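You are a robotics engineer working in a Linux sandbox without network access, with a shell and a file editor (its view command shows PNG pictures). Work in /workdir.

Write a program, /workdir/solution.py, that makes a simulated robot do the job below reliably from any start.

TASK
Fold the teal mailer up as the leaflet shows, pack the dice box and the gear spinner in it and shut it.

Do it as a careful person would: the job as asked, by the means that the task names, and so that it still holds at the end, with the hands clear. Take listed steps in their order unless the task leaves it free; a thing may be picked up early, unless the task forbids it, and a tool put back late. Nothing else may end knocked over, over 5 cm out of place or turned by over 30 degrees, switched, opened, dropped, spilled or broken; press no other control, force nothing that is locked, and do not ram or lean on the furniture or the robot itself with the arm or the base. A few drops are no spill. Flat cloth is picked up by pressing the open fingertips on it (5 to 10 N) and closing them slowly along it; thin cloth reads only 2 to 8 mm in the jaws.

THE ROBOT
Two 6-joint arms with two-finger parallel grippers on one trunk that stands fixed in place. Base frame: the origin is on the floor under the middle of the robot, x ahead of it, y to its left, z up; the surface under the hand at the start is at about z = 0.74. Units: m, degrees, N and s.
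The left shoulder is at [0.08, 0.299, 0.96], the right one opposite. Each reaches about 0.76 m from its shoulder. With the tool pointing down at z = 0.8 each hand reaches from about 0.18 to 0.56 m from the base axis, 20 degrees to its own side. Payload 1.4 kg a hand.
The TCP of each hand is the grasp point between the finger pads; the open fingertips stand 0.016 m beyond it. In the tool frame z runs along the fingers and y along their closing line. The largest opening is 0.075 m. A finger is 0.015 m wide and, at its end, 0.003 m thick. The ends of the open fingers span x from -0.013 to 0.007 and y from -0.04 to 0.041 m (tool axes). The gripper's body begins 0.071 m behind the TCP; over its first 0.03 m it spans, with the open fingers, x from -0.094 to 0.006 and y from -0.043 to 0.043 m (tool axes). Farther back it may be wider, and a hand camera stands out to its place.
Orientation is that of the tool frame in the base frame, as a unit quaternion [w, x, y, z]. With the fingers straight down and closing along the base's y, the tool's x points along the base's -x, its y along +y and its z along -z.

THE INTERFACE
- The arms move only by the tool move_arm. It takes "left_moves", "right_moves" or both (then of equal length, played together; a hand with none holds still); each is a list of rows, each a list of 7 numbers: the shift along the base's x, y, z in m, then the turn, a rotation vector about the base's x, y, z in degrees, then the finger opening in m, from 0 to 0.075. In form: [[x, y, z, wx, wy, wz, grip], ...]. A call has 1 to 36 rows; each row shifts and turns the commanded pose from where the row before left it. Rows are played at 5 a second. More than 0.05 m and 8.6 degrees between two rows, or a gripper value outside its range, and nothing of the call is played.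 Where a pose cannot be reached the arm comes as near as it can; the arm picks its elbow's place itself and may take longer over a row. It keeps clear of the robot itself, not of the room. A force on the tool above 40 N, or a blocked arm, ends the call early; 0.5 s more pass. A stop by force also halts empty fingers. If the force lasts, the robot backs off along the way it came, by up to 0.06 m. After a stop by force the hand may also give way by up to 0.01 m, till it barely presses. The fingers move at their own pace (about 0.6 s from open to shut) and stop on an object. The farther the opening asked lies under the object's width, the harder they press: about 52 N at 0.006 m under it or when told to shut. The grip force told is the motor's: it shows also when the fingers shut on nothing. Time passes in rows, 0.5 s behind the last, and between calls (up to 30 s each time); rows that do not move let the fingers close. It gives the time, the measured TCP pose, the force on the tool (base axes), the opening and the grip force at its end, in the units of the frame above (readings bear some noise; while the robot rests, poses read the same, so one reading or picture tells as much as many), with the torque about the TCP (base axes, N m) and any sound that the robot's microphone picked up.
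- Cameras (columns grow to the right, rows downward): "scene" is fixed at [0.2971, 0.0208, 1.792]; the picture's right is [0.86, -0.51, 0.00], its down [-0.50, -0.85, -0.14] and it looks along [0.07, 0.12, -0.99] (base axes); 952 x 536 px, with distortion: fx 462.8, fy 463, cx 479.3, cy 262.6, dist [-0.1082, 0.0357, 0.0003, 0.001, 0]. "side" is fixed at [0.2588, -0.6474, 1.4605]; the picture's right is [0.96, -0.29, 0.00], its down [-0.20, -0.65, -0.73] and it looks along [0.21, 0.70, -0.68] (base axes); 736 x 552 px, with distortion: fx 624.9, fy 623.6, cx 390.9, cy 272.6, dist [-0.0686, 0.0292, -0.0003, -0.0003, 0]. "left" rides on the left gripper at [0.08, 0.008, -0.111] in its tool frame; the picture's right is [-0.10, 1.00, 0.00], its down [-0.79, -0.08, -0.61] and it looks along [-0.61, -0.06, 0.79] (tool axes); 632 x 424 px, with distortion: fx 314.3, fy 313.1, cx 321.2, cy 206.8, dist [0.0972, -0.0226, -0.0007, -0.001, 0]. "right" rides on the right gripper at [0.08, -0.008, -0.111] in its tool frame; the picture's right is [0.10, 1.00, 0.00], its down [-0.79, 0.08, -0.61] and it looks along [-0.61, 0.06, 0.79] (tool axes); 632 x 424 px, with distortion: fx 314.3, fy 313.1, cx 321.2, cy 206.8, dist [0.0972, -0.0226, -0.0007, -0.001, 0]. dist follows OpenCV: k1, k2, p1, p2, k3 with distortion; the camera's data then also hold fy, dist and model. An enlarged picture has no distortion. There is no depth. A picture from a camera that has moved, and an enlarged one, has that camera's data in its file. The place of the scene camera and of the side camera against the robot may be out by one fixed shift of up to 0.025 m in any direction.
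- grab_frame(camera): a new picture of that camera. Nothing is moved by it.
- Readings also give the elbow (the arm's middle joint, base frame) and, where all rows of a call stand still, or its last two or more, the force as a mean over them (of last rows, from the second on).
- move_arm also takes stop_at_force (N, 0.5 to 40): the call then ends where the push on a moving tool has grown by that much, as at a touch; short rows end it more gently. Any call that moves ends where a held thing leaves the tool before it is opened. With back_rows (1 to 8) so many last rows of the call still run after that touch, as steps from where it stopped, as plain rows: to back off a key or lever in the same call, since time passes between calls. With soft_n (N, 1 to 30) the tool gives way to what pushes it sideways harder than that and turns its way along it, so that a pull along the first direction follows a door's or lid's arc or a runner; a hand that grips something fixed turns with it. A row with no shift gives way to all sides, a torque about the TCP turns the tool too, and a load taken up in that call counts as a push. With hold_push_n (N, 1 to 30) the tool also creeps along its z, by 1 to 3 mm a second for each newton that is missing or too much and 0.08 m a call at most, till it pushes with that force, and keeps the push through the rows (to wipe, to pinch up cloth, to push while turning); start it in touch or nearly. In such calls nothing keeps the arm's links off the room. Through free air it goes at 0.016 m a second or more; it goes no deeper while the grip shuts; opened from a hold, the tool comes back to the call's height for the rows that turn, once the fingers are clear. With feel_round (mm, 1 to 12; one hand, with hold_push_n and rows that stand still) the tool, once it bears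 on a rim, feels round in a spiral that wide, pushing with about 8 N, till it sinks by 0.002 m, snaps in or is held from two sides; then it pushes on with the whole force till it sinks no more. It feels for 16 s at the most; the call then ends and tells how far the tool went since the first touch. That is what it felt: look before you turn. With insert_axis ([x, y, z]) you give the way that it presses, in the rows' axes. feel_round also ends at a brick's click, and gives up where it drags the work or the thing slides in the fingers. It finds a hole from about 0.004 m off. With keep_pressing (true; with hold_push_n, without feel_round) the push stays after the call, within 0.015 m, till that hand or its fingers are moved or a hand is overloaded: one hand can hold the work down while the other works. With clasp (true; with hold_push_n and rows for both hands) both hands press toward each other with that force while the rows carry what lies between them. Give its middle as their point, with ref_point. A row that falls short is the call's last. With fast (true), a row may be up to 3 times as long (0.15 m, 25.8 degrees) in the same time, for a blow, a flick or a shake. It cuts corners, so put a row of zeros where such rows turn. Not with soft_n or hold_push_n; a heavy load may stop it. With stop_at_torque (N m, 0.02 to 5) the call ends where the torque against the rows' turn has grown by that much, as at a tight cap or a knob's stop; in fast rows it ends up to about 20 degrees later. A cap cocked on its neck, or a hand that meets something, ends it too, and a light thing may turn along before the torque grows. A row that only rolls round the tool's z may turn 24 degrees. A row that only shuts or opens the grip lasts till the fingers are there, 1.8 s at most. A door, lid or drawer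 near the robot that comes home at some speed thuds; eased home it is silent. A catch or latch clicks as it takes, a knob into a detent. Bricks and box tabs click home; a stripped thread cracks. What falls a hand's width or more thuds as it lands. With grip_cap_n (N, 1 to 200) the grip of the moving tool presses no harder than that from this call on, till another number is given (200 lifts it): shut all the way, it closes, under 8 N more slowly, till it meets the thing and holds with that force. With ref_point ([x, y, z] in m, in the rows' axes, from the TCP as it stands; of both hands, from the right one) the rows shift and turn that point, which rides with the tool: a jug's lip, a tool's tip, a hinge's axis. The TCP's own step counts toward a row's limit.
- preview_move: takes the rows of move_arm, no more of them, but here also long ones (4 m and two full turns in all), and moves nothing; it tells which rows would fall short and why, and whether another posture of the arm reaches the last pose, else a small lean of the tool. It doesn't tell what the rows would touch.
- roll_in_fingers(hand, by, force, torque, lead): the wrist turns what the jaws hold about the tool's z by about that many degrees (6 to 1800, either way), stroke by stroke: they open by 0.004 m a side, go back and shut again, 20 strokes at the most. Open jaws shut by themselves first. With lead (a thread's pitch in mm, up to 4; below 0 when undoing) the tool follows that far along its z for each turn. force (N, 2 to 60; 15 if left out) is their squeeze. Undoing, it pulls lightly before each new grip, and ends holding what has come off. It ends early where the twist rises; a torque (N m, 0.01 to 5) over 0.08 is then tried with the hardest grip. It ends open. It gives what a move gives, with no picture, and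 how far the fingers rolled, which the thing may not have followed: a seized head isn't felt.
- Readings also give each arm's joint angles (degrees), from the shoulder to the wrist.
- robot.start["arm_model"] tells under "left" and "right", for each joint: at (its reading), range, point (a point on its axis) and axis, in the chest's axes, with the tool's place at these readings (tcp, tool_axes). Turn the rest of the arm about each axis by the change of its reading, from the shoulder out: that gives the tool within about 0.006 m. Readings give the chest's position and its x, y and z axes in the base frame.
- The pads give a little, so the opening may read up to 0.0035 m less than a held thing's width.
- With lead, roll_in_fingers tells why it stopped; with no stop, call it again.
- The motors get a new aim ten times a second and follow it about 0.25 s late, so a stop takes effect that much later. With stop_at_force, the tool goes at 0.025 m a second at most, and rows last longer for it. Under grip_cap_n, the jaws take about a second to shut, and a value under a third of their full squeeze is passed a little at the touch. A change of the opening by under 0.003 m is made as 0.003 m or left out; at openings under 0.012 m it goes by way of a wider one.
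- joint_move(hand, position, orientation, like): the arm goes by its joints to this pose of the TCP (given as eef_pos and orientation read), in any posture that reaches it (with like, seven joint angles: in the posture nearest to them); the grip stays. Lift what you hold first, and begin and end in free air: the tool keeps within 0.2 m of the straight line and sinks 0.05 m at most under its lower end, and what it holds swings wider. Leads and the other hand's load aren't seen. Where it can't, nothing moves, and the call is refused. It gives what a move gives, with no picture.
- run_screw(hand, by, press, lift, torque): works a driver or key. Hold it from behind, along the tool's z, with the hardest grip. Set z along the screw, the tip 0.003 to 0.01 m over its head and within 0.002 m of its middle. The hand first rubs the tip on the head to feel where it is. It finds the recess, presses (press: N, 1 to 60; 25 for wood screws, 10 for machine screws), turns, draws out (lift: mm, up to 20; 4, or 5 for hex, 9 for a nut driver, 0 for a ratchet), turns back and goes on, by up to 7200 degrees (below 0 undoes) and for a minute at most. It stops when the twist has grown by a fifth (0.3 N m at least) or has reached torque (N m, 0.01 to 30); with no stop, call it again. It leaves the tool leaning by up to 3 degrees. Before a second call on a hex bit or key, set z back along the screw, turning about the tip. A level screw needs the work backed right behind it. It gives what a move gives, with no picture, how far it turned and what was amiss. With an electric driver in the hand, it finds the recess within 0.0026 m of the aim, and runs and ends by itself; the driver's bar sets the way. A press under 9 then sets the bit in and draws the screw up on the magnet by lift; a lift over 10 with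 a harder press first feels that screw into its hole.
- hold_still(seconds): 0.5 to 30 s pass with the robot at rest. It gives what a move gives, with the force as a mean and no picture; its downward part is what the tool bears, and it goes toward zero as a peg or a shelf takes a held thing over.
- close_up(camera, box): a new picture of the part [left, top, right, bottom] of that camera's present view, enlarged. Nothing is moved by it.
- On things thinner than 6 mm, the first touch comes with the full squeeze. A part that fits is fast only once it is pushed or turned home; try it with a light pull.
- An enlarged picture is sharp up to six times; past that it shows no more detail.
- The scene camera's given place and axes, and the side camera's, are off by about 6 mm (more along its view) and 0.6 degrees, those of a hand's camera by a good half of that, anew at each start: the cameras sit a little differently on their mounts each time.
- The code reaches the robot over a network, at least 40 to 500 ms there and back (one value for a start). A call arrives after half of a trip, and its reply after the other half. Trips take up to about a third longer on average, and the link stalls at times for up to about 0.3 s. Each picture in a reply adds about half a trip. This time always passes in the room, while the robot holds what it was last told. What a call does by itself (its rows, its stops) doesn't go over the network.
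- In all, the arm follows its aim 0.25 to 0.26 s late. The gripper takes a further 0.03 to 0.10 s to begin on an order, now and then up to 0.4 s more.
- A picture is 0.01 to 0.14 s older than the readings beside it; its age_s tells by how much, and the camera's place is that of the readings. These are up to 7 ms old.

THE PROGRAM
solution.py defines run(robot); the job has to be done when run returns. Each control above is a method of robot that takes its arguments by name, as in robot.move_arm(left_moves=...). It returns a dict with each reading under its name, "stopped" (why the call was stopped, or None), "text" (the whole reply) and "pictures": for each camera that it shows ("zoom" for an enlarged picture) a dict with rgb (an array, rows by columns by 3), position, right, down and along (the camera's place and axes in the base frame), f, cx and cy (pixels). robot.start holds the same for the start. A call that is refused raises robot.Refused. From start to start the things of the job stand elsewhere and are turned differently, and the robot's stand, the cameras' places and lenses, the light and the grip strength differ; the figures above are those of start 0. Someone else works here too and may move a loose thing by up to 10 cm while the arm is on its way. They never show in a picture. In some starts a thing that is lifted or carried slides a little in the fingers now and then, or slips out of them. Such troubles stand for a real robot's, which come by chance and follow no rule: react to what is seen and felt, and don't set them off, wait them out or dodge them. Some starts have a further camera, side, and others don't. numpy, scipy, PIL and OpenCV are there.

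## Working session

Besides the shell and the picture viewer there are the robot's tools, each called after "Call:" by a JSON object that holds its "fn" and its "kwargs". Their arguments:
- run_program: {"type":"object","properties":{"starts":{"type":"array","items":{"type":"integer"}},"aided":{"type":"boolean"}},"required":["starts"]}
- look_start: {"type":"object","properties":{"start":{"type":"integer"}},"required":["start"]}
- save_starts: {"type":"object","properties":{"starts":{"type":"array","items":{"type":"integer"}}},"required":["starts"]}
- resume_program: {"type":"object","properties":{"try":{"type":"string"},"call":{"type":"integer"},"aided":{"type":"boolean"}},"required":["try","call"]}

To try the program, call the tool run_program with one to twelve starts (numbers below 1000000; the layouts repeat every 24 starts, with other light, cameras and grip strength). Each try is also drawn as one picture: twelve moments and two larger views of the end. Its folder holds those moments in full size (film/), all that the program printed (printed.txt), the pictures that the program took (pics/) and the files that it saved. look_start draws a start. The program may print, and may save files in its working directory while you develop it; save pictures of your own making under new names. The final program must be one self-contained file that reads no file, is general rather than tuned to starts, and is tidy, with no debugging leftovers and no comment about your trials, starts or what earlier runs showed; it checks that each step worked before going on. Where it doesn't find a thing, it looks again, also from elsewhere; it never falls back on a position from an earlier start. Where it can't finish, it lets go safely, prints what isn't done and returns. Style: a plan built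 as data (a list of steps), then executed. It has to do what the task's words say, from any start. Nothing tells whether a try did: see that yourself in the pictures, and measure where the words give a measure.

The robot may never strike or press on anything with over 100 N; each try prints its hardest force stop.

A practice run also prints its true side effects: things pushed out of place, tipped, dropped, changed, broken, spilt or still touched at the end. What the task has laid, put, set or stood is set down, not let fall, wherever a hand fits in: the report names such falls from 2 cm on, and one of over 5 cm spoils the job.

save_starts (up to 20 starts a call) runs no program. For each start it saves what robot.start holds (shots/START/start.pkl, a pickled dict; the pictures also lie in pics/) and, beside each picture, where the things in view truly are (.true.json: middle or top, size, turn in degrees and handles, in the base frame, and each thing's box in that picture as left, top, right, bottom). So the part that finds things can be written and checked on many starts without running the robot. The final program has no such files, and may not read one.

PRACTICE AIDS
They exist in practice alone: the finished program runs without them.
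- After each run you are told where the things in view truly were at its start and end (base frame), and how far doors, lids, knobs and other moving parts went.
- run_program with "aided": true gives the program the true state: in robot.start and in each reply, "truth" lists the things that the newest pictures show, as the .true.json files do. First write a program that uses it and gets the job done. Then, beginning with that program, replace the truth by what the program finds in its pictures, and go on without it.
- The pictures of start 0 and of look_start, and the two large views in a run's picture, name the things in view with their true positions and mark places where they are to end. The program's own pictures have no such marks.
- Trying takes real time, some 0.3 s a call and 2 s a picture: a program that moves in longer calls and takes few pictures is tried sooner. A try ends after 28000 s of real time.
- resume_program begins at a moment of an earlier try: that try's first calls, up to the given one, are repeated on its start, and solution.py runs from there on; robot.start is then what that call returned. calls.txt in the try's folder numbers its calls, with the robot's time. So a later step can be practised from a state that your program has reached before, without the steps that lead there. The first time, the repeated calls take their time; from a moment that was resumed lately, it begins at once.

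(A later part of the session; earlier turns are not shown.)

```bash
cd /workdir && cat dev/core.py
```

```text
import cv2
import numpy as np
from scipy.spatial.transform import Rotation

MM = 0.001
TABLE = 0.74
SIDES = ("left", "right")
JOINTS = [0, 1, 3, 4, 5, 6]


def turn(vector):
    """Rotation matrix of a rotation vector in degrees."""
    return Rotation.from_rotvec(np.radians(np.asarray(vector, float))).as_matrix()


def turn_of(matrix):
    """Rotation vector in degrees of a rotation matrix."""
    return np.degrees(Rotation.from_matrix(matrix).as_rotvec())


def frame(rotation=None, place=(0, 0, 0)):
    T = np.eye(4)
    if rotation is not None:
        T[:3, :3] = rotation
    T[:3, 3] = place
    return T


def inverse(T):
    return frame(T[:3, :3].T, -T[:3, :3].T @ T[:3, 3])


def apply(T, points):
    return np.asarray(points, float) @ T[:3, :3].T + T[:3, 3]


def orthonormal(matrix):
    u, _, v = np.linalg.svd(matrix)
    return u @ v


def blend(A, B, t):
    return frame(turn(t * turn_of(B[:3, :3] @ A[:3, :3].T)) @ A[:3, :3], A[:3, 3] + t * (B[:3, 3] - A[:3, 3]))


def gap(A, B):
    """Shift (m) and turn (rad) that take pose B to pose A."""
    return np.r_[A[:3, 3] - B[:3, 3], np.radians(turn_of(A[:3, :3] @ B[:3, :3].T))]


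def nudged(T, step):
    return frame(turn(np.degrees(step[3:])) @ T[:3, :3], T[:3, 3] + step[:3])


# ---------------------------------------------------------------- cameras

class View:
    """A picture with its lens and the camera's pose."""

    def __init__(self, picture):
        self.rgb = picture["rgb"]
        self.f = np.array([picture["f"], picture.get("fy", picture["f"])], float)
        self.c = np.array([picture["cx"], picture["cy"]], float)
        self.dist = np.array(picture.get("dist", np.zeros(5)), float)
        self.pose = frame(orthonormal(np.c_[picture["right"], picture["down"], picture["along"]]), picture["position"])
        self.smooth = cv2.GaussianBlur(self.rgb.astype("f4"), (0, 0), 0.7)

    def project(self, points, pose=None):
        pose = self.pose if pose is None else pose
        d = (np.asarray(points, float) - pose[:3, 3]) @ pose[:3, :3]
        z = np.maximum(d[..., 2], 1e-3)
        x, y = d[..., 0] / z, d[..., 1] / z
        k1, k2, p1, p2, k3 = self.dist
        r2 = np.minimum(x * x + y * y, 3.0)
        k = 1 + r2 * (k1 + r2 * (k2 + r2 * k3))
        return np.stack([x * k + 2 * p1 * x * y + p2 * (r2 + 2 * x * x),
                         y * k + p1 * (r2 + 2 * y * y) + 2 * p2 * x * y], -1) * self.f + self.c

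    def on_level(self, pixels, z):
        """The points at height z that these pixels show."""
        K = np.array([[self.f[0], 0, self.c[0]], [0, self.f[1], self.c[1]], [0, 0, 1]])
        xy = cv2.undistortPoints(np.asarray(pixels, float).reshape(-1, 1, 2), K, self.dist).reshape(-1, 2)
        rays = np.c_[xy, np.ones(len(xy))] @ self.pose[:3, :3].T
        return self.pose[:3, 3] + rays * ((z - self.pose[2, 3]) / rays[:, 2:])

    def sample(self, pixels, image=None):
        pixels = np.clip(pixels, -1e4, 1e4).astype("f4")
        return cv2.remap(self.smooth if image is None else image, pixels[..., 0], pixels[..., 1],
                         cv2.INTER_LINEAR, borderValue=(np.nan,) * 3)


def tealness(rgb):
    return (rgb[..., 1] + rgb[..., 2]) / 2 - rgb[..., 0]


def edge_normals(view, points, along, outward, pose=None):
    """Pixels of edge points and the edges' outward unit normals in the picture."""
    uv = view.project(points, pose)
    t = view.project(points + along * MM, pose) - uv
    n = np.c_[-t[:, 1], t[:, 0]] / (np.linalg.norm(t, axis=1)[:, None] + 1e-9)
    side = ((view.project(points + outward * MM, pose) - uv) * n).sum(1)
    return uv, n * np.where(side < 0, -1, 1)[:, None]


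def peak(score):
    """Index of each row's maximum, to a fraction, and its height."""
    i = np.arange(len(score))
    k = np.clip(score.argmax(1), 1, score.shape[1] - 2)
    a, b, c = score[i, k - 1], score[i, k], score[i, k + 1]
    part = np.where((a > 0) & (c > 0), 0.5 * (a - c) / np.minimum(a - 2 * b + c, -1e-6), 0)
    return k + np.clip(part, -1, 1), b


def pose_jacobian(view, points, normals, centre, pose=None):
    """Pixels that the points move along their normals for a shift and a turn about centre."""
    uv = view.project(points, pose)
    moves = [np.broadcast_to(e, points.shape) for e in np.eye(3)] + [np.cross(e, points - centre) for e in np.eye(3)]
    return np.stack([((view.project(points + 1e-4 * m, pose) - uv) * normals).sum(1) * 1e4 for m in moves], 1)


FINGER_EDGES = [  # from, to (x, y beyond the pad, z in mm), number of points, outward direction
    ((5.06, 3.93, 13), (4.85, 7.29, -5), 8, (0, 1, 0)),
    ((4.99, 9.14, -13), (4.82, 19.8, -38), 10, (0, 1, 0)),
    ((1.98, 0.45, 16.17), (-5.02, 0.48, 16.14), 3, (0, -1, 0)),
    ((-10.32, 0.57, 11.98), (-21.47, 0.76, 0), 6, (0, -1, 0)),
    ((-25.09, 1.08, -4.02), (-43.5, 2.38, -24.03), 8, (0, -1, 0)),
    ((5.1, 1.0, 16.02), (5.1, 1.8, 16.02), 3, (1, 0, 1)),
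]


def fit_mount(views, mount):
    """The hand camera's pose in the tool frame, from the outline of the wide open fingers."""
    points, along, outward = [], [], []
    for sign in (1, -1):
        for a, b, n, out in FINGER_EDGES:
            flip = np.array([1, sign, 1])
            points += list((np.linspace(a, b, n) + [0, 37.5, 0]) * flip * MM)
            along += [np.subtract(b, a) * flip / np.linalg.norm(np.subtract(b, a))] * n
            outward += [np.multiply(out, flip)] * n
    points, along, outward = np.array(points), np.array(along), np.array(outward, float)
    view = views[0]
    light = np.max([v.smooth.mean(2) for v in views], 0)
    prior = np.diag(1 / np.r_[[3 * MM] * 3, [np.radians(0.3)] * 3] ** 2)
    tool = frame(None, mount[:3, 3])
    start = tool
    for reach in (22, 18, 14, 10, 8, 6, 4, 3, 3, 3):
        camera = frame(mount[:3, :3])
        local = apply(frame(tool[:3, :3], tool[:3, 3] - 2 * start[:3, 3]), np.zeros(3))
        here = (points - start[:3, 3]) @ tool[:3, :3].T + local + start[:3, 3]
        uv, n = edge_normals(view, here, along, outward, camera)
        steps = np.arange(-reach - 1, reach + 1.01, 0.5)
        profile = view.sample(uv[:, None] + steps[None, :, None] * n[:, None], light)
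        k, height = peak(np.nan_to_num(profile[:, 4:] - profile[:, :-4]))
        miss = -reach + 0.5 * k
        J = pose_jacobian(view, here, n, local + start[:3, 3], camera)
        step = np.zeros(6)
        for _ in range(5):
            w = (height > 8) / (1 + ((miss - J @ step) / (reach / 6)) ** 2) / (reach / 8) ** 2
            step = np.linalg.solve(J.T @ (J * w[:, None]) + prior, J.T @ (w * miss) - prior @ gap(tool, start))
        tool = nudged(tool, step)
    seen = frame(tool[:3, :3], tool[:3, 3] - start[:3, 3] - tool[:3, :3] @ start[:3, 3])
    return inverse(seen) @ frame(mount[:3, :3]), float(np.median(np.abs(miss)))


# ---------------------------------------------------------------- the flat blank

HALF_OUTLINE = [
    (0, 264), (44.8, 264), (53, 262.4), (60.3, 257.6), (65.1, 250.3), (66.8, 242), (66.8, 210.2), (72.1, 210.2),
    (72.1, 203.4), (122.6, 185.2), (122.6, 156), (114.8, 144), (105.4, 132.4), (96.9, 124.5), (88.2, 119), (81.4, 116),
    (72.3, 114.4), (72.1, 111.8), (79.8, 111.6), (79.8, 109.2), (101.5, 107.8), (126, 93.7), (126, 58.3), (122, 54.4),
    (80, 54.4), (80, 51.5), (83.2, 51), (89, 52.5), (143.8, 52.5), (144.2, 48.2), (208.1, 45.2), (208.1, 10), (210.9, 8),
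    (210.9, -8), (208.1, -10), (208.1, -45.2), (144.2, -48.2), (143.8, -52.5), (89, -52.5), (83.2, -51), (80, -51.5),
    (80, -54.4), (122, -54.4), (126, -58.3), (126, -93.7), (101.5, -107.8), (79.8, -109.2), (79.8, -111.3),
    (11.2, -111.3), (9.7, -106.3), (5.4, -101.8), (0, -100.4)]
OUTLINE = np.array(HALF_OUTLINE + [(-x, y) for x, y in HALF_OUTLINE[-2:0:-1]]) * MM
CARD = 2.7 * MM


def outline_points():
    points, along = [], []
    for a, b in zip(OUTLINE, np.roll(OUTLINE, -1, 0)):
        length = np.linalg.norm(b - a)
        t = (b - a) / length
        for s in np.linspace(2 * MM, length - 2 * MM, int(length / (4 * MM))):
            x, y = np.abs(a + t * s) / MM
            if not (78 < x < 128 and 50 < y < 56) and x < 208.5:
                points.append([*(a + t * s), CARD])
                along.append([*t, 0])
    along = np.array(along)
    return np.array(points), along, np.cross([0, 0, 1], along)


RIM = outline_points()


def fit_blank(view, pose, reaches=(30, 20, 12, 8, 5, 3, 3), level=False):
    """Fit the flat blank's pose to its outline: pose, number of edge points, their miss in pixels."""
    teal = tealness(view.smooth)
    share = teal / (view.smooth.mean(2) + 10)
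    stiff = np.array([1e4, 1e4, 1e14, 1e14, 1e14, 1e3] if level else [1e4] * 3 + [1e3] * 3)
    for reach in reaches:
        points = apply(pose, RIM[0])
        uv, n = edge_normals(view, points, RIM[1] @ pose[:3, :3].T, RIM[2] @ pose[:3, :3].T)
        steps = np.arange(-reach - 3, reach + 3.01, 0.5)
        line = uv[:, None] + steps[None, :, None] * n[:, None]
        value, part = view.sample(line, teal), view.sample(line, share)
        fall = np.where((part[:, :-12] > 0.25) & (part[:, 12:] < -0.03), value[:, 4:-8] - value[:, 8:-4], -1)
        k, height = peak(np.nan_to_num(fall, nan=-1))
        good = (height > 5) & ((points - view.pose[:3, 3]) @ view.pose[:3, 2] > 0.03)
        miss = -reach + 0.5 * k
        J = pose_jacobian(view, points, n, pose[:3, 3])
        step = np.zeros(6)
        for _ in range(5):
            w = good / (1 + ((miss - J @ step) / max(0.5, reach / 6)) ** 2)
            step = np.linalg.solve(J.T @ (J * w[:, None]) + np.diag(stiff), J.T @ (w * miss))
        pose = nudged(pose, step)
    left = np.abs(miss - J @ step)[good]
    return pose, int((left < 1).sum()), float(np.median(left)) if len(left) else 9.0


# ---------------------------------------------------------------- the arms

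class Arm:
    """Kinematics of one arm, with what has been learnt about the errors of its readings."""

    MASSES = (1.47, 0.98, 0.47, 0.4, 0.6)
    ERROR_MEAN = np.r_[np.zeros(6), [0.05] * 6, [0.15] * 6, -0.14, [-0.04] * 5]
    ERROR_SPREAD = np.r_[0.7, 0.7, 0.7, 2, 2, 2, 0.01, 0.08, 0.15, 0.3, 0.6, 0.6, [0.1] * 6, [0.04] * 6]
    TOOL_SPREAD = np.r_[[1.5 * MM] * 3, [np.radians(0.2)] * 3]

    def __init__(self, start, side):
        model = start["arm_model"][side]
        chest = frame(orthonormal(np.array(start["chest axes"]).T), start["chest position"])
        self.side = side
        self.q0 = np.radians(np.array(model["at"])[JOINTS])
        self.limits = np.radians(np.array(model["range"])[JOINTS])
        self.axes = np.array(model["axis"])[JOINTS] @ chest[:3, :3].T
        self.axes /= np.linalg.norm(self.axes, axis=1)[:, None]
        self.points = apply(chest, np.array(model["point"])[JOINTS])
        self.home = chest @ frame(orthonormal(np.array(model["tool_axes"]).T), model["tcp"])
        self.cross = [np.cross(np.eye(3), a) for a in self.axes]
        self.errors = self.ERROR_MEAN.copy()
        self.tool = np.zeros(6)
        self.heading = np.zeros(6)
        self.lead = np.radians(np.outer([-1, 1], [0.17, 0.6, 0.4, 0.2, 0.35, 0.25]))
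        self.q = self.q0.copy()
        self.read(start)
        self.mount = inverse(self.reading) @ View(start["pictures"][side]).pose
        self.aim = self.reading
        self.goal = self.q.copy()
        self.push = np.zeros(6)
        self.grip = min(start[side + "_width"], 0.075)

    def chain(self, q):
        """Tool pose, joint axes and points on them."""
        R, t = np.eye(3), np.zeros(3)
        axes, points = np.empty((6, 3)), np.empty((6, 3))
        for i, (d, K) in enumerate(zip(q - self.q0, self.cross)):
            axes[i], points[i] = R @ self.axes[i], R @ self.points[i] + t
            R = R @ (np.eye(3) + np.sin(d) * K + (1 - np.cos(d)) * K @ K)
            t = points[i] - R @ self.points[i]
        return frame(R, t) @ self.home, axes, points

    def jacobian(self, q):
        T, axes, points = self.chain(q)
        return T, np.vstack([np.cross(axes, T[:3, 3] - points).T, axes.T])

    def features(self, q, heading):
        """What each joint's error depends on: nothing, the weight's torque, its sign, the last motion."""
        T, axes, p = self.chain(q)
        centres = np.array([(p[1] + p[2]) / 2, (p[2] + p[3]) / 2, p[4], p[5], apply(T, [-0.043, 0, -0.08])])
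        torque = np.zeros(6)
        for j in range(1, 6):
            arm = (np.array(self.MASSES[j - 1:])[:, None] * (centres[j - 1:] - p[j])).sum(0)
            torque[j] = 9.81 * (axes[j, 1] * arm[0] - axes[j, 0] * arm[1])
        return np.array([np.ones(6), torque, np.tanh(torque / 0.1), heading])

    def joint_error(self, q, heading):
        return np.radians((self.features(q, heading) * self.errors.reshape(4, 6)).sum(0))

    def true_pose(self, q, heading):
        return self.chain(q + self.joint_error(q, heading))[0] @ nudged(np.eye(4), self.tool)

    def solve(self, T, q, steps=40):
        """Joint angles near q that put the bare chain at T, and what is left over in m."""
        weight = np.array([1, 1, 1, 0.2, 0.2, 0.2])
        for _ in range(steps):
            now, J = self.jacobian(q)
            e, J = gap(T, now) * weight, J * weight[:, None]
            if np.abs(e).max() < 2e-5:
                break
            d = np.linalg.solve(J.T @ J + 1e-4 * np.eye(6), J.T @ e)
            q = np.clip(q + d * min(1, 0.4 / (np.abs(d).max() + 1e-12)), self.limits[:, 0], self.limits[:, 1])
        return q, float(np.linalg.norm(e))

    def joints_for(self, T, q, heading):
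        """The joint readings at which the tool truly is at T."""
        error = self.joint_error(q, heading)
        q, left = self.solve(T @ inverse(nudged(np.eye(4), self.tool)), q + error)
        return q - self.joint_error(q - error, heading), left

    def read(self, reply):
        w, x, y, z = reply[self.side + "_orientation"]
        self.reading = frame(Rotation.from_quat([x, y, z, w]).as_matrix(), reply[self.side + "_eef_pos"])
        q = np.radians(np.array(reply[self.side + "_joint angles"])[JOINTS])
        self.heading = np.clip(self.heading + np.degrees(q - self.q) / 0.15, -1, 1)
        self.q = q
        self.force = np.array(reply[self.side + "_force"])
        self.width = reply[self.side + "_width"]

    @property
    def pose(self):
        return self.true_pose(self.q, self.heading)


def calibrate(arms, sightings, mailers):
    """Fit both arms' errors and the mailer's poses to (side, joints, heading, mailer index, tool pose on the mailer)."""
    size = 30
    n = 2 * size + 3 * len(mailers)
    spread = np.r_[np.tile(np.r_[Arm.ERROR_SPREAD, Arm.TOOL_SPREAD], 2), [0.1, 0.1, 0.3] * len(mailers)]
    noise = np.r_[[0.7 * MM] * 3, [np.radians(0.13)] * 3]
    for _ in range(4):
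        now = np.r_[np.concatenate([np.r_[arms[s].errors - Arm.ERROR_MEAN, arms[s].tool] for s in SIDES]), np.zeros(n - 2 * size)]
        H, g, misses = np.diag(1 / spread ** 2), -now / spread ** 2, []
        for side, q, heading, index, seen in sightings:
            arm, at = arms[side], size * SIDES.index(side)
            T, M = arm.true_pose(q, heading), mailers[index]
            joint = arm.jacobian(q + arm.joint_error(q, heading))[1]
            J = np.zeros((6, n))
            J[:, at:at + 24] = np.hstack([joint * np.radians(f) for f in arm.features(q, heading)])
            J[:3, at + 24:at + 27] = J[3:, at + 27:at + 30] = T[:3, :3]
            k = 2 * size + 3 * index
            J[0, k] = J[1, k + 1] = J[5, k + 2] = -1
            J[:3, k + 2] = -np.cross([0, 0, 1], T[:3, 3] - M[:3, 3])
            miss = gap(M @ seen, T)
            w = 1 / noise ** 2 / (1 + np.mean((miss / noise) ** 2) / 9) ** 0.5
            H += J.T @ (J * w[:, None])
            g += J.T @ (w * miss)
            misses.append(miss)
        step = np.linalg.solve(H, g)
        for i, side in enumerate(SIDES):
            arms[side].errors += step[size * i:size * i + 24]
            arms[side].tool += step[size * i + 24:size * i + 30]
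        for i, (x, y, a) in enumerate(step[2 * size:].reshape(-1, 3)):
            mailers[i] = nudged(mailers[i], np.array([x, y, 0, 0, 0, a]))
    return np.array(misses)


class Rig:
    """Both arms, moved by true tool poses."""

    def __init__(self, robot):
        self.robot = robot
        self.arms = {side: Arm(robot.start, side) for side in SIDES}
        self.reply = robot.start

    def call(self, name, **arguments):
        self.reply = getattr(self.robot, name)(**arguments)
        if "left_eef_pos" in self.reply:
            for arm in self.arms.values():
                arm.read(self.reply)
        return self.reply

    def look(self, camera):
        view = View(self.call("grab_frame", camera=camera)["pictures"][camera])
        if camera in SIDES:
            view.pose = self.arms[camera].pose @ self.arms[camera].mount
        return view

    def rows(self, arm, poses, grips):
        """Rows through true poses; each joint is led by what its friction takes."""
        rows, q, heading = [], arm.goal, arm.heading
        for T, grip in zip(poses, grips):
            new, left = arm.joints_for(T, q, heading)
            if left > 0.003:
                raise OutOfReach(f"the {arm.side} hand cannot reach {T[:3, 3].round(3)}")
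            heading = np.clip(heading + np.degrees(new - q) / 0.15, -1, 1)
            arm.push = np.clip(arm.push + 8 * (new - q), arm.lead[0], arm.lead[1])
            q = new
            rows += self.rows_to(arm, q + arm.push, grip)
        arm.goal = q
        return rows

    def rows_to(self, arm, q, grip):
        aim = arm.chain(np.clip(q, arm.limits[:, 0], arm.limits[:, 1]))[0]
        step = gap(aim, arm.aim)
        arm.aim, arm.grip = aim, grip
        n = int(max(np.linalg.norm(step[:3]) / 0.049, np.degrees(np.linalg.norm(step[3:])) / 8.5)) + 1
        return [[float(v) for v in (*step[:3] / n, *np.degrees(step[3:]) / n, grip)]] * n

    def play(self, rows, **options):
        n = max(len(r) for r in rows.values())
        rows = {s: r + [[0.0] * 6 + [self.arms[s].grip]] * (n - len(r)) for s, r in rows.items()}
        for i in range(0, n, 36):
            reply = self.call("move_arm", **{s + "_moves": r[i:i + 36] for s, r in rows.items()}, **options)
            if reply["stopped"]:
                for side in rows:
                    arm = self.arms[side]
                    arm.aim, arm.goal, arm.push = arm.reading, arm.q.copy(), np.zeros(6)
                return False
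        return True

    def move(self, paths, speed=0.15, about=(0, 0, 0.016), **options):
        """paths: for each hand a list of (pose, opening); the hands pass their waypoints together."""
        pivot = frame(None, about)
        last = {s: (self.arms[s].true_pose(self.arms[s].goal, self.arms[s].heading) @ pivot, self.arms[s].grip) for s in paths}
        poses, grips = {s: [] for s in paths}, {s: [] for s in paths}
        for i in range(max(len(p) for p in paths.values())):
            ends = {}
            for s, path in paths.items():
                T, grip = path[min(i, len(path) - 1)]
                ends[s] = (last[s][0] if T is None else T @ pivot, last[s][1] if grip is None else grip)
            steps = [gap(ends[s][0], last[s][0]) for s in paths]
            n = int(max(max(np.linalg.norm(d[:3]), 0.12 * np.linalg.norm(d[3:])) / (speed / 5) for d in steps) - 1e-3) + 1
            n = max(n, int(max(np.degrees(np.linalg.norm(d[3:])) for d in steps) / 7.5) + 1)
            for s in paths:
                poses[s] += [blend(last[s][0], ends[s][0], k / n) @ inverse(pivot) for k in range(1, n + 1)]
                grips[s] += list(np.linspace(last[s][1], ends[s][1], n + 1)[1:])
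            last = ends
        return self.play({s: self.rows(self.arms[s], poses[s], grips[s]) for s in paths}, **options)

    def settle(self, sides, within=1.0 * MM, tries=3):
        """In free air: bring the hands to their goals against the joints' friction."""
        for _ in range(tries):
            rows = {}
            for side in sides:
                arm = self.arms[side]
                miss = arm.goal - arm.q
                J = arm.jacobian(arm.q)[1]
                if np.linalg.norm(J[:3] @ miss) < within and np.abs(miss).max() < np.radians(0.6):
                    continue
                held = arm.push + miss
                width = arm.lead[1] - arm.lead[0]
                for j in range(6):
                    way = int(arm.heading[j] > 0)
                    if abs(arm.heading[j]) > 0.99 and abs(arm.push[j] - arm.lead[way, j]) < 1e-4:
                        arm.lead[way, j] = held[j]
                        arm.lead[1 - way, j] = held[j] + (width[j] if way == 0 else -width[j])
                    if abs(miss[j]) > np.radians(0.08):
                        arm.push[j] = arm.lead[int(miss[j] > 0), j]
                rows[side] = self.rows_to(arm, arm.goal + arm.push, arm.grip)
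            if not rows:
                return
            self.play(rows)


class OutOfReach(Exception):
    pass
```

```bash
cd /workdir && cat dev/dbg.py && cat exp/e5.py && cat mk.sh mont.py && ls runs exp tmp | head -120
```

```text
import pickle, os, time
from PIL import Image
np.set_printoptions(precision=4, suppress=True, linewidth=200)
LOG=open('log.txt','w') if __name__!='offline' else None
def log(*a):
    LOG.write(' '.join(str(x) for x in a)+'\n'); LOG.flush()
def truth_pose(truth):
    m=[t for t in truth if t['name']=='teal mailer'][0]
    return frame(turn([0,0,m['yaw']]),[*m['centre'][:2],0.74])
def angles(truth):
    ab=lambda n:''.join(w[0] for w in n.split()[2:]) if 'lid' not in n else 'lid' if n.endswith('lid') else n.split()[2][0]+'wing'
    return ' '.join(sorted(f"{ab(t['name'])}={t['now']:.0f}" for t in truth if 'now' in t and abs(t['now'])>0.6))+' | '+' '.join(f"{t['centre'][0]*1000:.0f},{t['centre'][1]*1000:.0f},{t['centre'][2]*1000-741:.0f} y{t['yaw']:.0f} t{t['tilt']}" for t in truth if t['name']=='teal mailer')
STD=('time','left_','right_','chest','left joints allow','right joints allow','taken')
class Spy:
    def __init__(s,robot,n=0): s._r=robot; s.start=robot.start; s.Refused=robot.Refused; s.n=n; s.truth=[]; s.t=0
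    def __getattr__(s,name):
        def f(**kw):
            r=getattr(s._r,name)(**kw); s.n+=1; s.truth=r.get('truth',s.truth); s.t=r.get('time',s.t)
            ex=[l for l in r['text'].split('\n') if not l.startswith(STD) and name not in('close_up','preview_move')]
            if ex or r['stopped']: log('   !!',s.n,name,r['stopped'] or '',' / '.join(ex)[:300])
            return r
        return f
def TOOL(yaw,roll=0,pitch=0):
    "tool down; its x (camera side) at yaw degrees in the mailer frame; then tilted about own x / y"
    return turn([0,0,yaw])@np.diag([1.,-1,-1])@turn([roll,0,0])@turn([0,pitch,0])
TIP=np.array([-1,0,16.])
def pack(o):
    if type(o).__module__==Rig.__module__: return {'__cls':type(o).__name__,'d':pack(o.__dict__)}
    if isinstance(o,dict): return {k:pack(v) for k,v in o.items()}
    if isinstance(o,(list,tuple)): return type(o)(pack(v) for v in o)
    return o
def unpack(o):
    if isinstance(o,dict) and '__cls' in o:
        c=globals()[o['__cls']]; x=c.__new__(c); x.__dict__.update(unpack(o['d'])); return x
    if isinstance(o,dict): return {k:unpack(v) for k,v in o.items()}
    if isinstance(o,(list,tuple)): return type(o)(unpack(v) for v in o)
    return o
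class Dev(Rig):
    nsnap=0
    def P(s,p,R,tool=TIP):
        return s.M@frame(R,(np.array(p,float)-R@np.array(tool,float))*MM)
    def at(s,h,tool=TIP):
        return (apply(inverse(s.M)@s.arms[h].pose,np.array(tool)*MM)/MM).round(1)
    def st(s,h,tag,tool=TIP):
        a=s.arms[h]; G=inverse(s.M)@a.true_pose(a.goal,a.heading)
        log(s.robot.n,tag,h[0],'at',s.at(h,tool),'err',(s.at(h,tool)-apply(G,np.array(tool)*MM)/MM).round(1),'F',(a.force@s.M[:3,:3]).round(0),'w',round(a.width*1000,1),angles(s.robot.truth))
    def snap(s,cam,p=(0,0,30),half=150):
        s.nsnap+=1
        if cam in SIDES: r=s.robot.grab_frame(camera=cam); rgb=r['pictures'][cam]['rgb']
        else:
            v=s.fixed[cam]; P=apply(s.M,np.array(p)*MM); u=v.project(P); hp=half*MM*v.f[0]/np.linalg.norm(P-v.pose[:3,3]); H,W=v.rgb.shape[:2]
            r=s.robot.close_up(camera=cam,box=[int(max(0,u[0]-hp)),int(max(0,u[1]-hp*.75)),int(min(W,u[0]+hp)),int(min(H,u[1]+hp*.75))]); rgb=r['pictures']['zoom']['rgb']
        Image.fromarray(rgb).save(f's{s.nsnap:02d}.png'); log(s.robot.n,'  snap',s.nsnap,angles(r.get('truth',[])))
    def save(s,name):
        rb=s.robot; s.robot=None; pickle.dump((rb.n,pack(s.__dict__)),open(f'ck_{name}.pkl','wb')); s.robot=rb; log('CHECKPOINT',name,'call',rb.n)
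    @classmethod
    def load(cls,robot,path):
        n,d=pickle.load(open(path,'rb')); s=cls.__new__(cls); s.__dict__.update(unpack(d)); s.robot=Spy(robot,n); s.nsnap=0; return s
def dev_start(robot,n=9):
    b=Dev(Spy(robot)); b.fixed={c:View(robot.start['pictures'][c]) for c in('scene','side')}; b.M=truth_pose(robot.start['truth'])
    DOWN=np.diag([-1.,1,-1]); park={'left':frame(DOWN,[0.25,0.42,0.95]),'right':frame(DOWN,[0.25,-0.42,0.95])}
    b.move({h:[(park[h],0.075)] for h in SIDES},0.2); rng=np.random.default_rng(1); S=[]
    for h,sg in(('left',1),('right',-1)):
        a=b.arms[h]; raw=[]
        while len(raw)<n:
            R=turn([0,0,rng.uniform(-90,90)-sg*35])@turn([rng.uniform(-35,35),rng.uniform(-40,15),0])@DOWN
            p=b.M[:3,3]+[rng.uniform(-0.13,0.12),sg*rng.uniform(-0.08,0.2),rng.uniform(0.09,0.17)]
            q2,e=a.solve(frame(R,p),a.q)
            if e>1e-4 or np.degrees(np.minimum(q2-a.limits[:,0],a.limits[:,1]-q2)).min()<12 or q2[2]>np.radians(155): continue
            cp=p+R@[0.08,0,-0.111]; al=R@[-0.5,0,0.86]; hit=cp+al*(0.74-cp[2])/al[2]
            if np.linalg.norm(hit-apply(b.M,[0,0.05,0]))>0.1: continue
            b.move({h:[(frame(R,p),0.075)]},0.22); v=b.look(h)
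            M,k,e=fit_blank(v,b.M,(45,30,20,12,8,5,3,3)); raw.append((v,a.q,a.heading,inverse(M)@v.pose,k,e,a.goal+a.push-a.q))
        m0=a.mount; a.mount,e=fit_mount([r[0] for r in raw],a.mount); log(h,'mount',gap(a.mount,m0)*1000,e,[(r[4],round(r[5],2)) for r in raw])
        S+=[(h,q,hd,0,T@inverse(a.mount)) for v,q,hd,T,k,e,l in raw if k>80 and e<0.3]
        for j in range(6):
            A=np.array([[1,r[2][j]] for r in raw]); x=np.linalg.solve(A.T@A+np.eye(2),A.T@[r[6][j] for r in raw]+[0,a.lead[1,j]]); a.lead[:,j]=x[0]+np.array([-1,1])*max(x[1],0.001)
        log('lead',np.degrees(a.lead).round(2).tolist())
        b.move({h:[(park[h],None)]},0.22)
    Ms=[b.M]; r=calibrate(b.arms,S,Ms); log('cal',(r.std(0)*1000).round(2),(gap(Ms[0],b.M)*1000).round(1)); b.M=Ms[0]; b.S=S
    for h in SIDES: log(b.arms[h].errors.round(2).tolist(),(b.arms[h].tool*1000).round(1))
    b.save('cal'); log(os.getcwd(),os.path.exists('/workdir/dev/core.py')); return b
def run(robot):
    b=dev_start(robot)
    RL=TOOL(-90); RR=TOOL(-90,-20); F=(-1,-37.5,16)
    b.move({'left':[(b.P([-45,0,60],RL),0.0),(b.P([-45,0,10],RL),0.0)],'right':[(b.P([218,25,60],RR,F),0.075),(b.P([218,25,10],RR,F),0.075)]})
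    b.st('left','hover'); b.st('right','hover',F); b.settle(SIDES); b.st('left','hover'); b.st('right','hover',F)
    for z in (7,4,1,-2,-6,-12,-20):
        b.move({'left':[(b.P([-45,0,z],RL),0.0)],'right':[(b.P([218,25,z],RR,F),0.075)]}); b.st('left',z); b.st('right',z,F)
    b.snap('side',[208,25,10],60)
    b.move({'right':[(b.P([218,25,-2],RR,F),0.075)]}); b.st('right',z,F)
    for x in (212,208,204,200):
        b.move({'right':[(b.P([x,25,-2],RR,F),0.075)]}); b.st('right',x,F)
    b.snap('side',[208,25,10],60)
    for x,z in ((200,2),(200,6),(199,10),(198,15),(194,25),(185,35)):
        b.move({'right':[(b.P([x,25,z],RR,F),0.075)]}); b.st('right',(x,z),F)
        if z in(6,15,35): b.snap('side',[190,25,10],80)
cat dev/core.py dev/dbg.py exp/$1.py > solution.py
import sys,glob,cv2,numpy as np
d=sorted(glob.glob('runs/*'))[-1] if len(sys.argv)<2 or sys.argv[1]=='-' else glob.glob('runs/'+sys.argv[1]+'*')[0]
fs=sorted(glob.glob(d+'/s[0-9]*.png'))
if len(sys.argv)>2: fs=[f for f in fs if int(f.split('/s')[-1][:-4]) in eval(sys.argv[2])]
if not fs: print(d); sys.exit()
n=len(fs); cols=1 if n==1 else 2 if n<=4 else 3 if n<=9 else 4; w={1:800,2:640,3:500,4:400}[cols]; h=w*3//4
ims=[]
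for f in fs:
    im=cv2.imread(f); H,W=im.shape[:2]
    if W>H*4/3: x=int((W-H*4/3)/2); im=im[:,x:W-x]
    im=cv2.resize(im,(w,h),interpolation=cv2.INTER_AREA); im=(255*(im/255.)**0.8).astype('u1'); cv2.putText(im,f.split('/')[-1][:-4],(5,20),0,0.7,(0,0,255),2); ims.append(im)
while len(ims)%cols: ims.append(ims[0]*0)
cv2.imwrite('tmp/a.png',np.vstack([np.hstack(ims[i:i+cols]) for i in range(0,len(ims),cols)])); print(d)
exp:
e1.py
e2.py
e3.py
e4.py
e5.py

runs:
003_start12
004_start12
005_start12
006_start12
007_start22
007_start8
008_start22
009_start22

tmp:
a.png
b.png
ba.py
cal1.py
fing.py
geo.py
gv.py
m_scene_0.png
m_scene_1.png
m_scene_2.png
m_scene_3.png
montage.py
outl.py
rect.png
rect.py
t1.py
t2.py
t3.py
```

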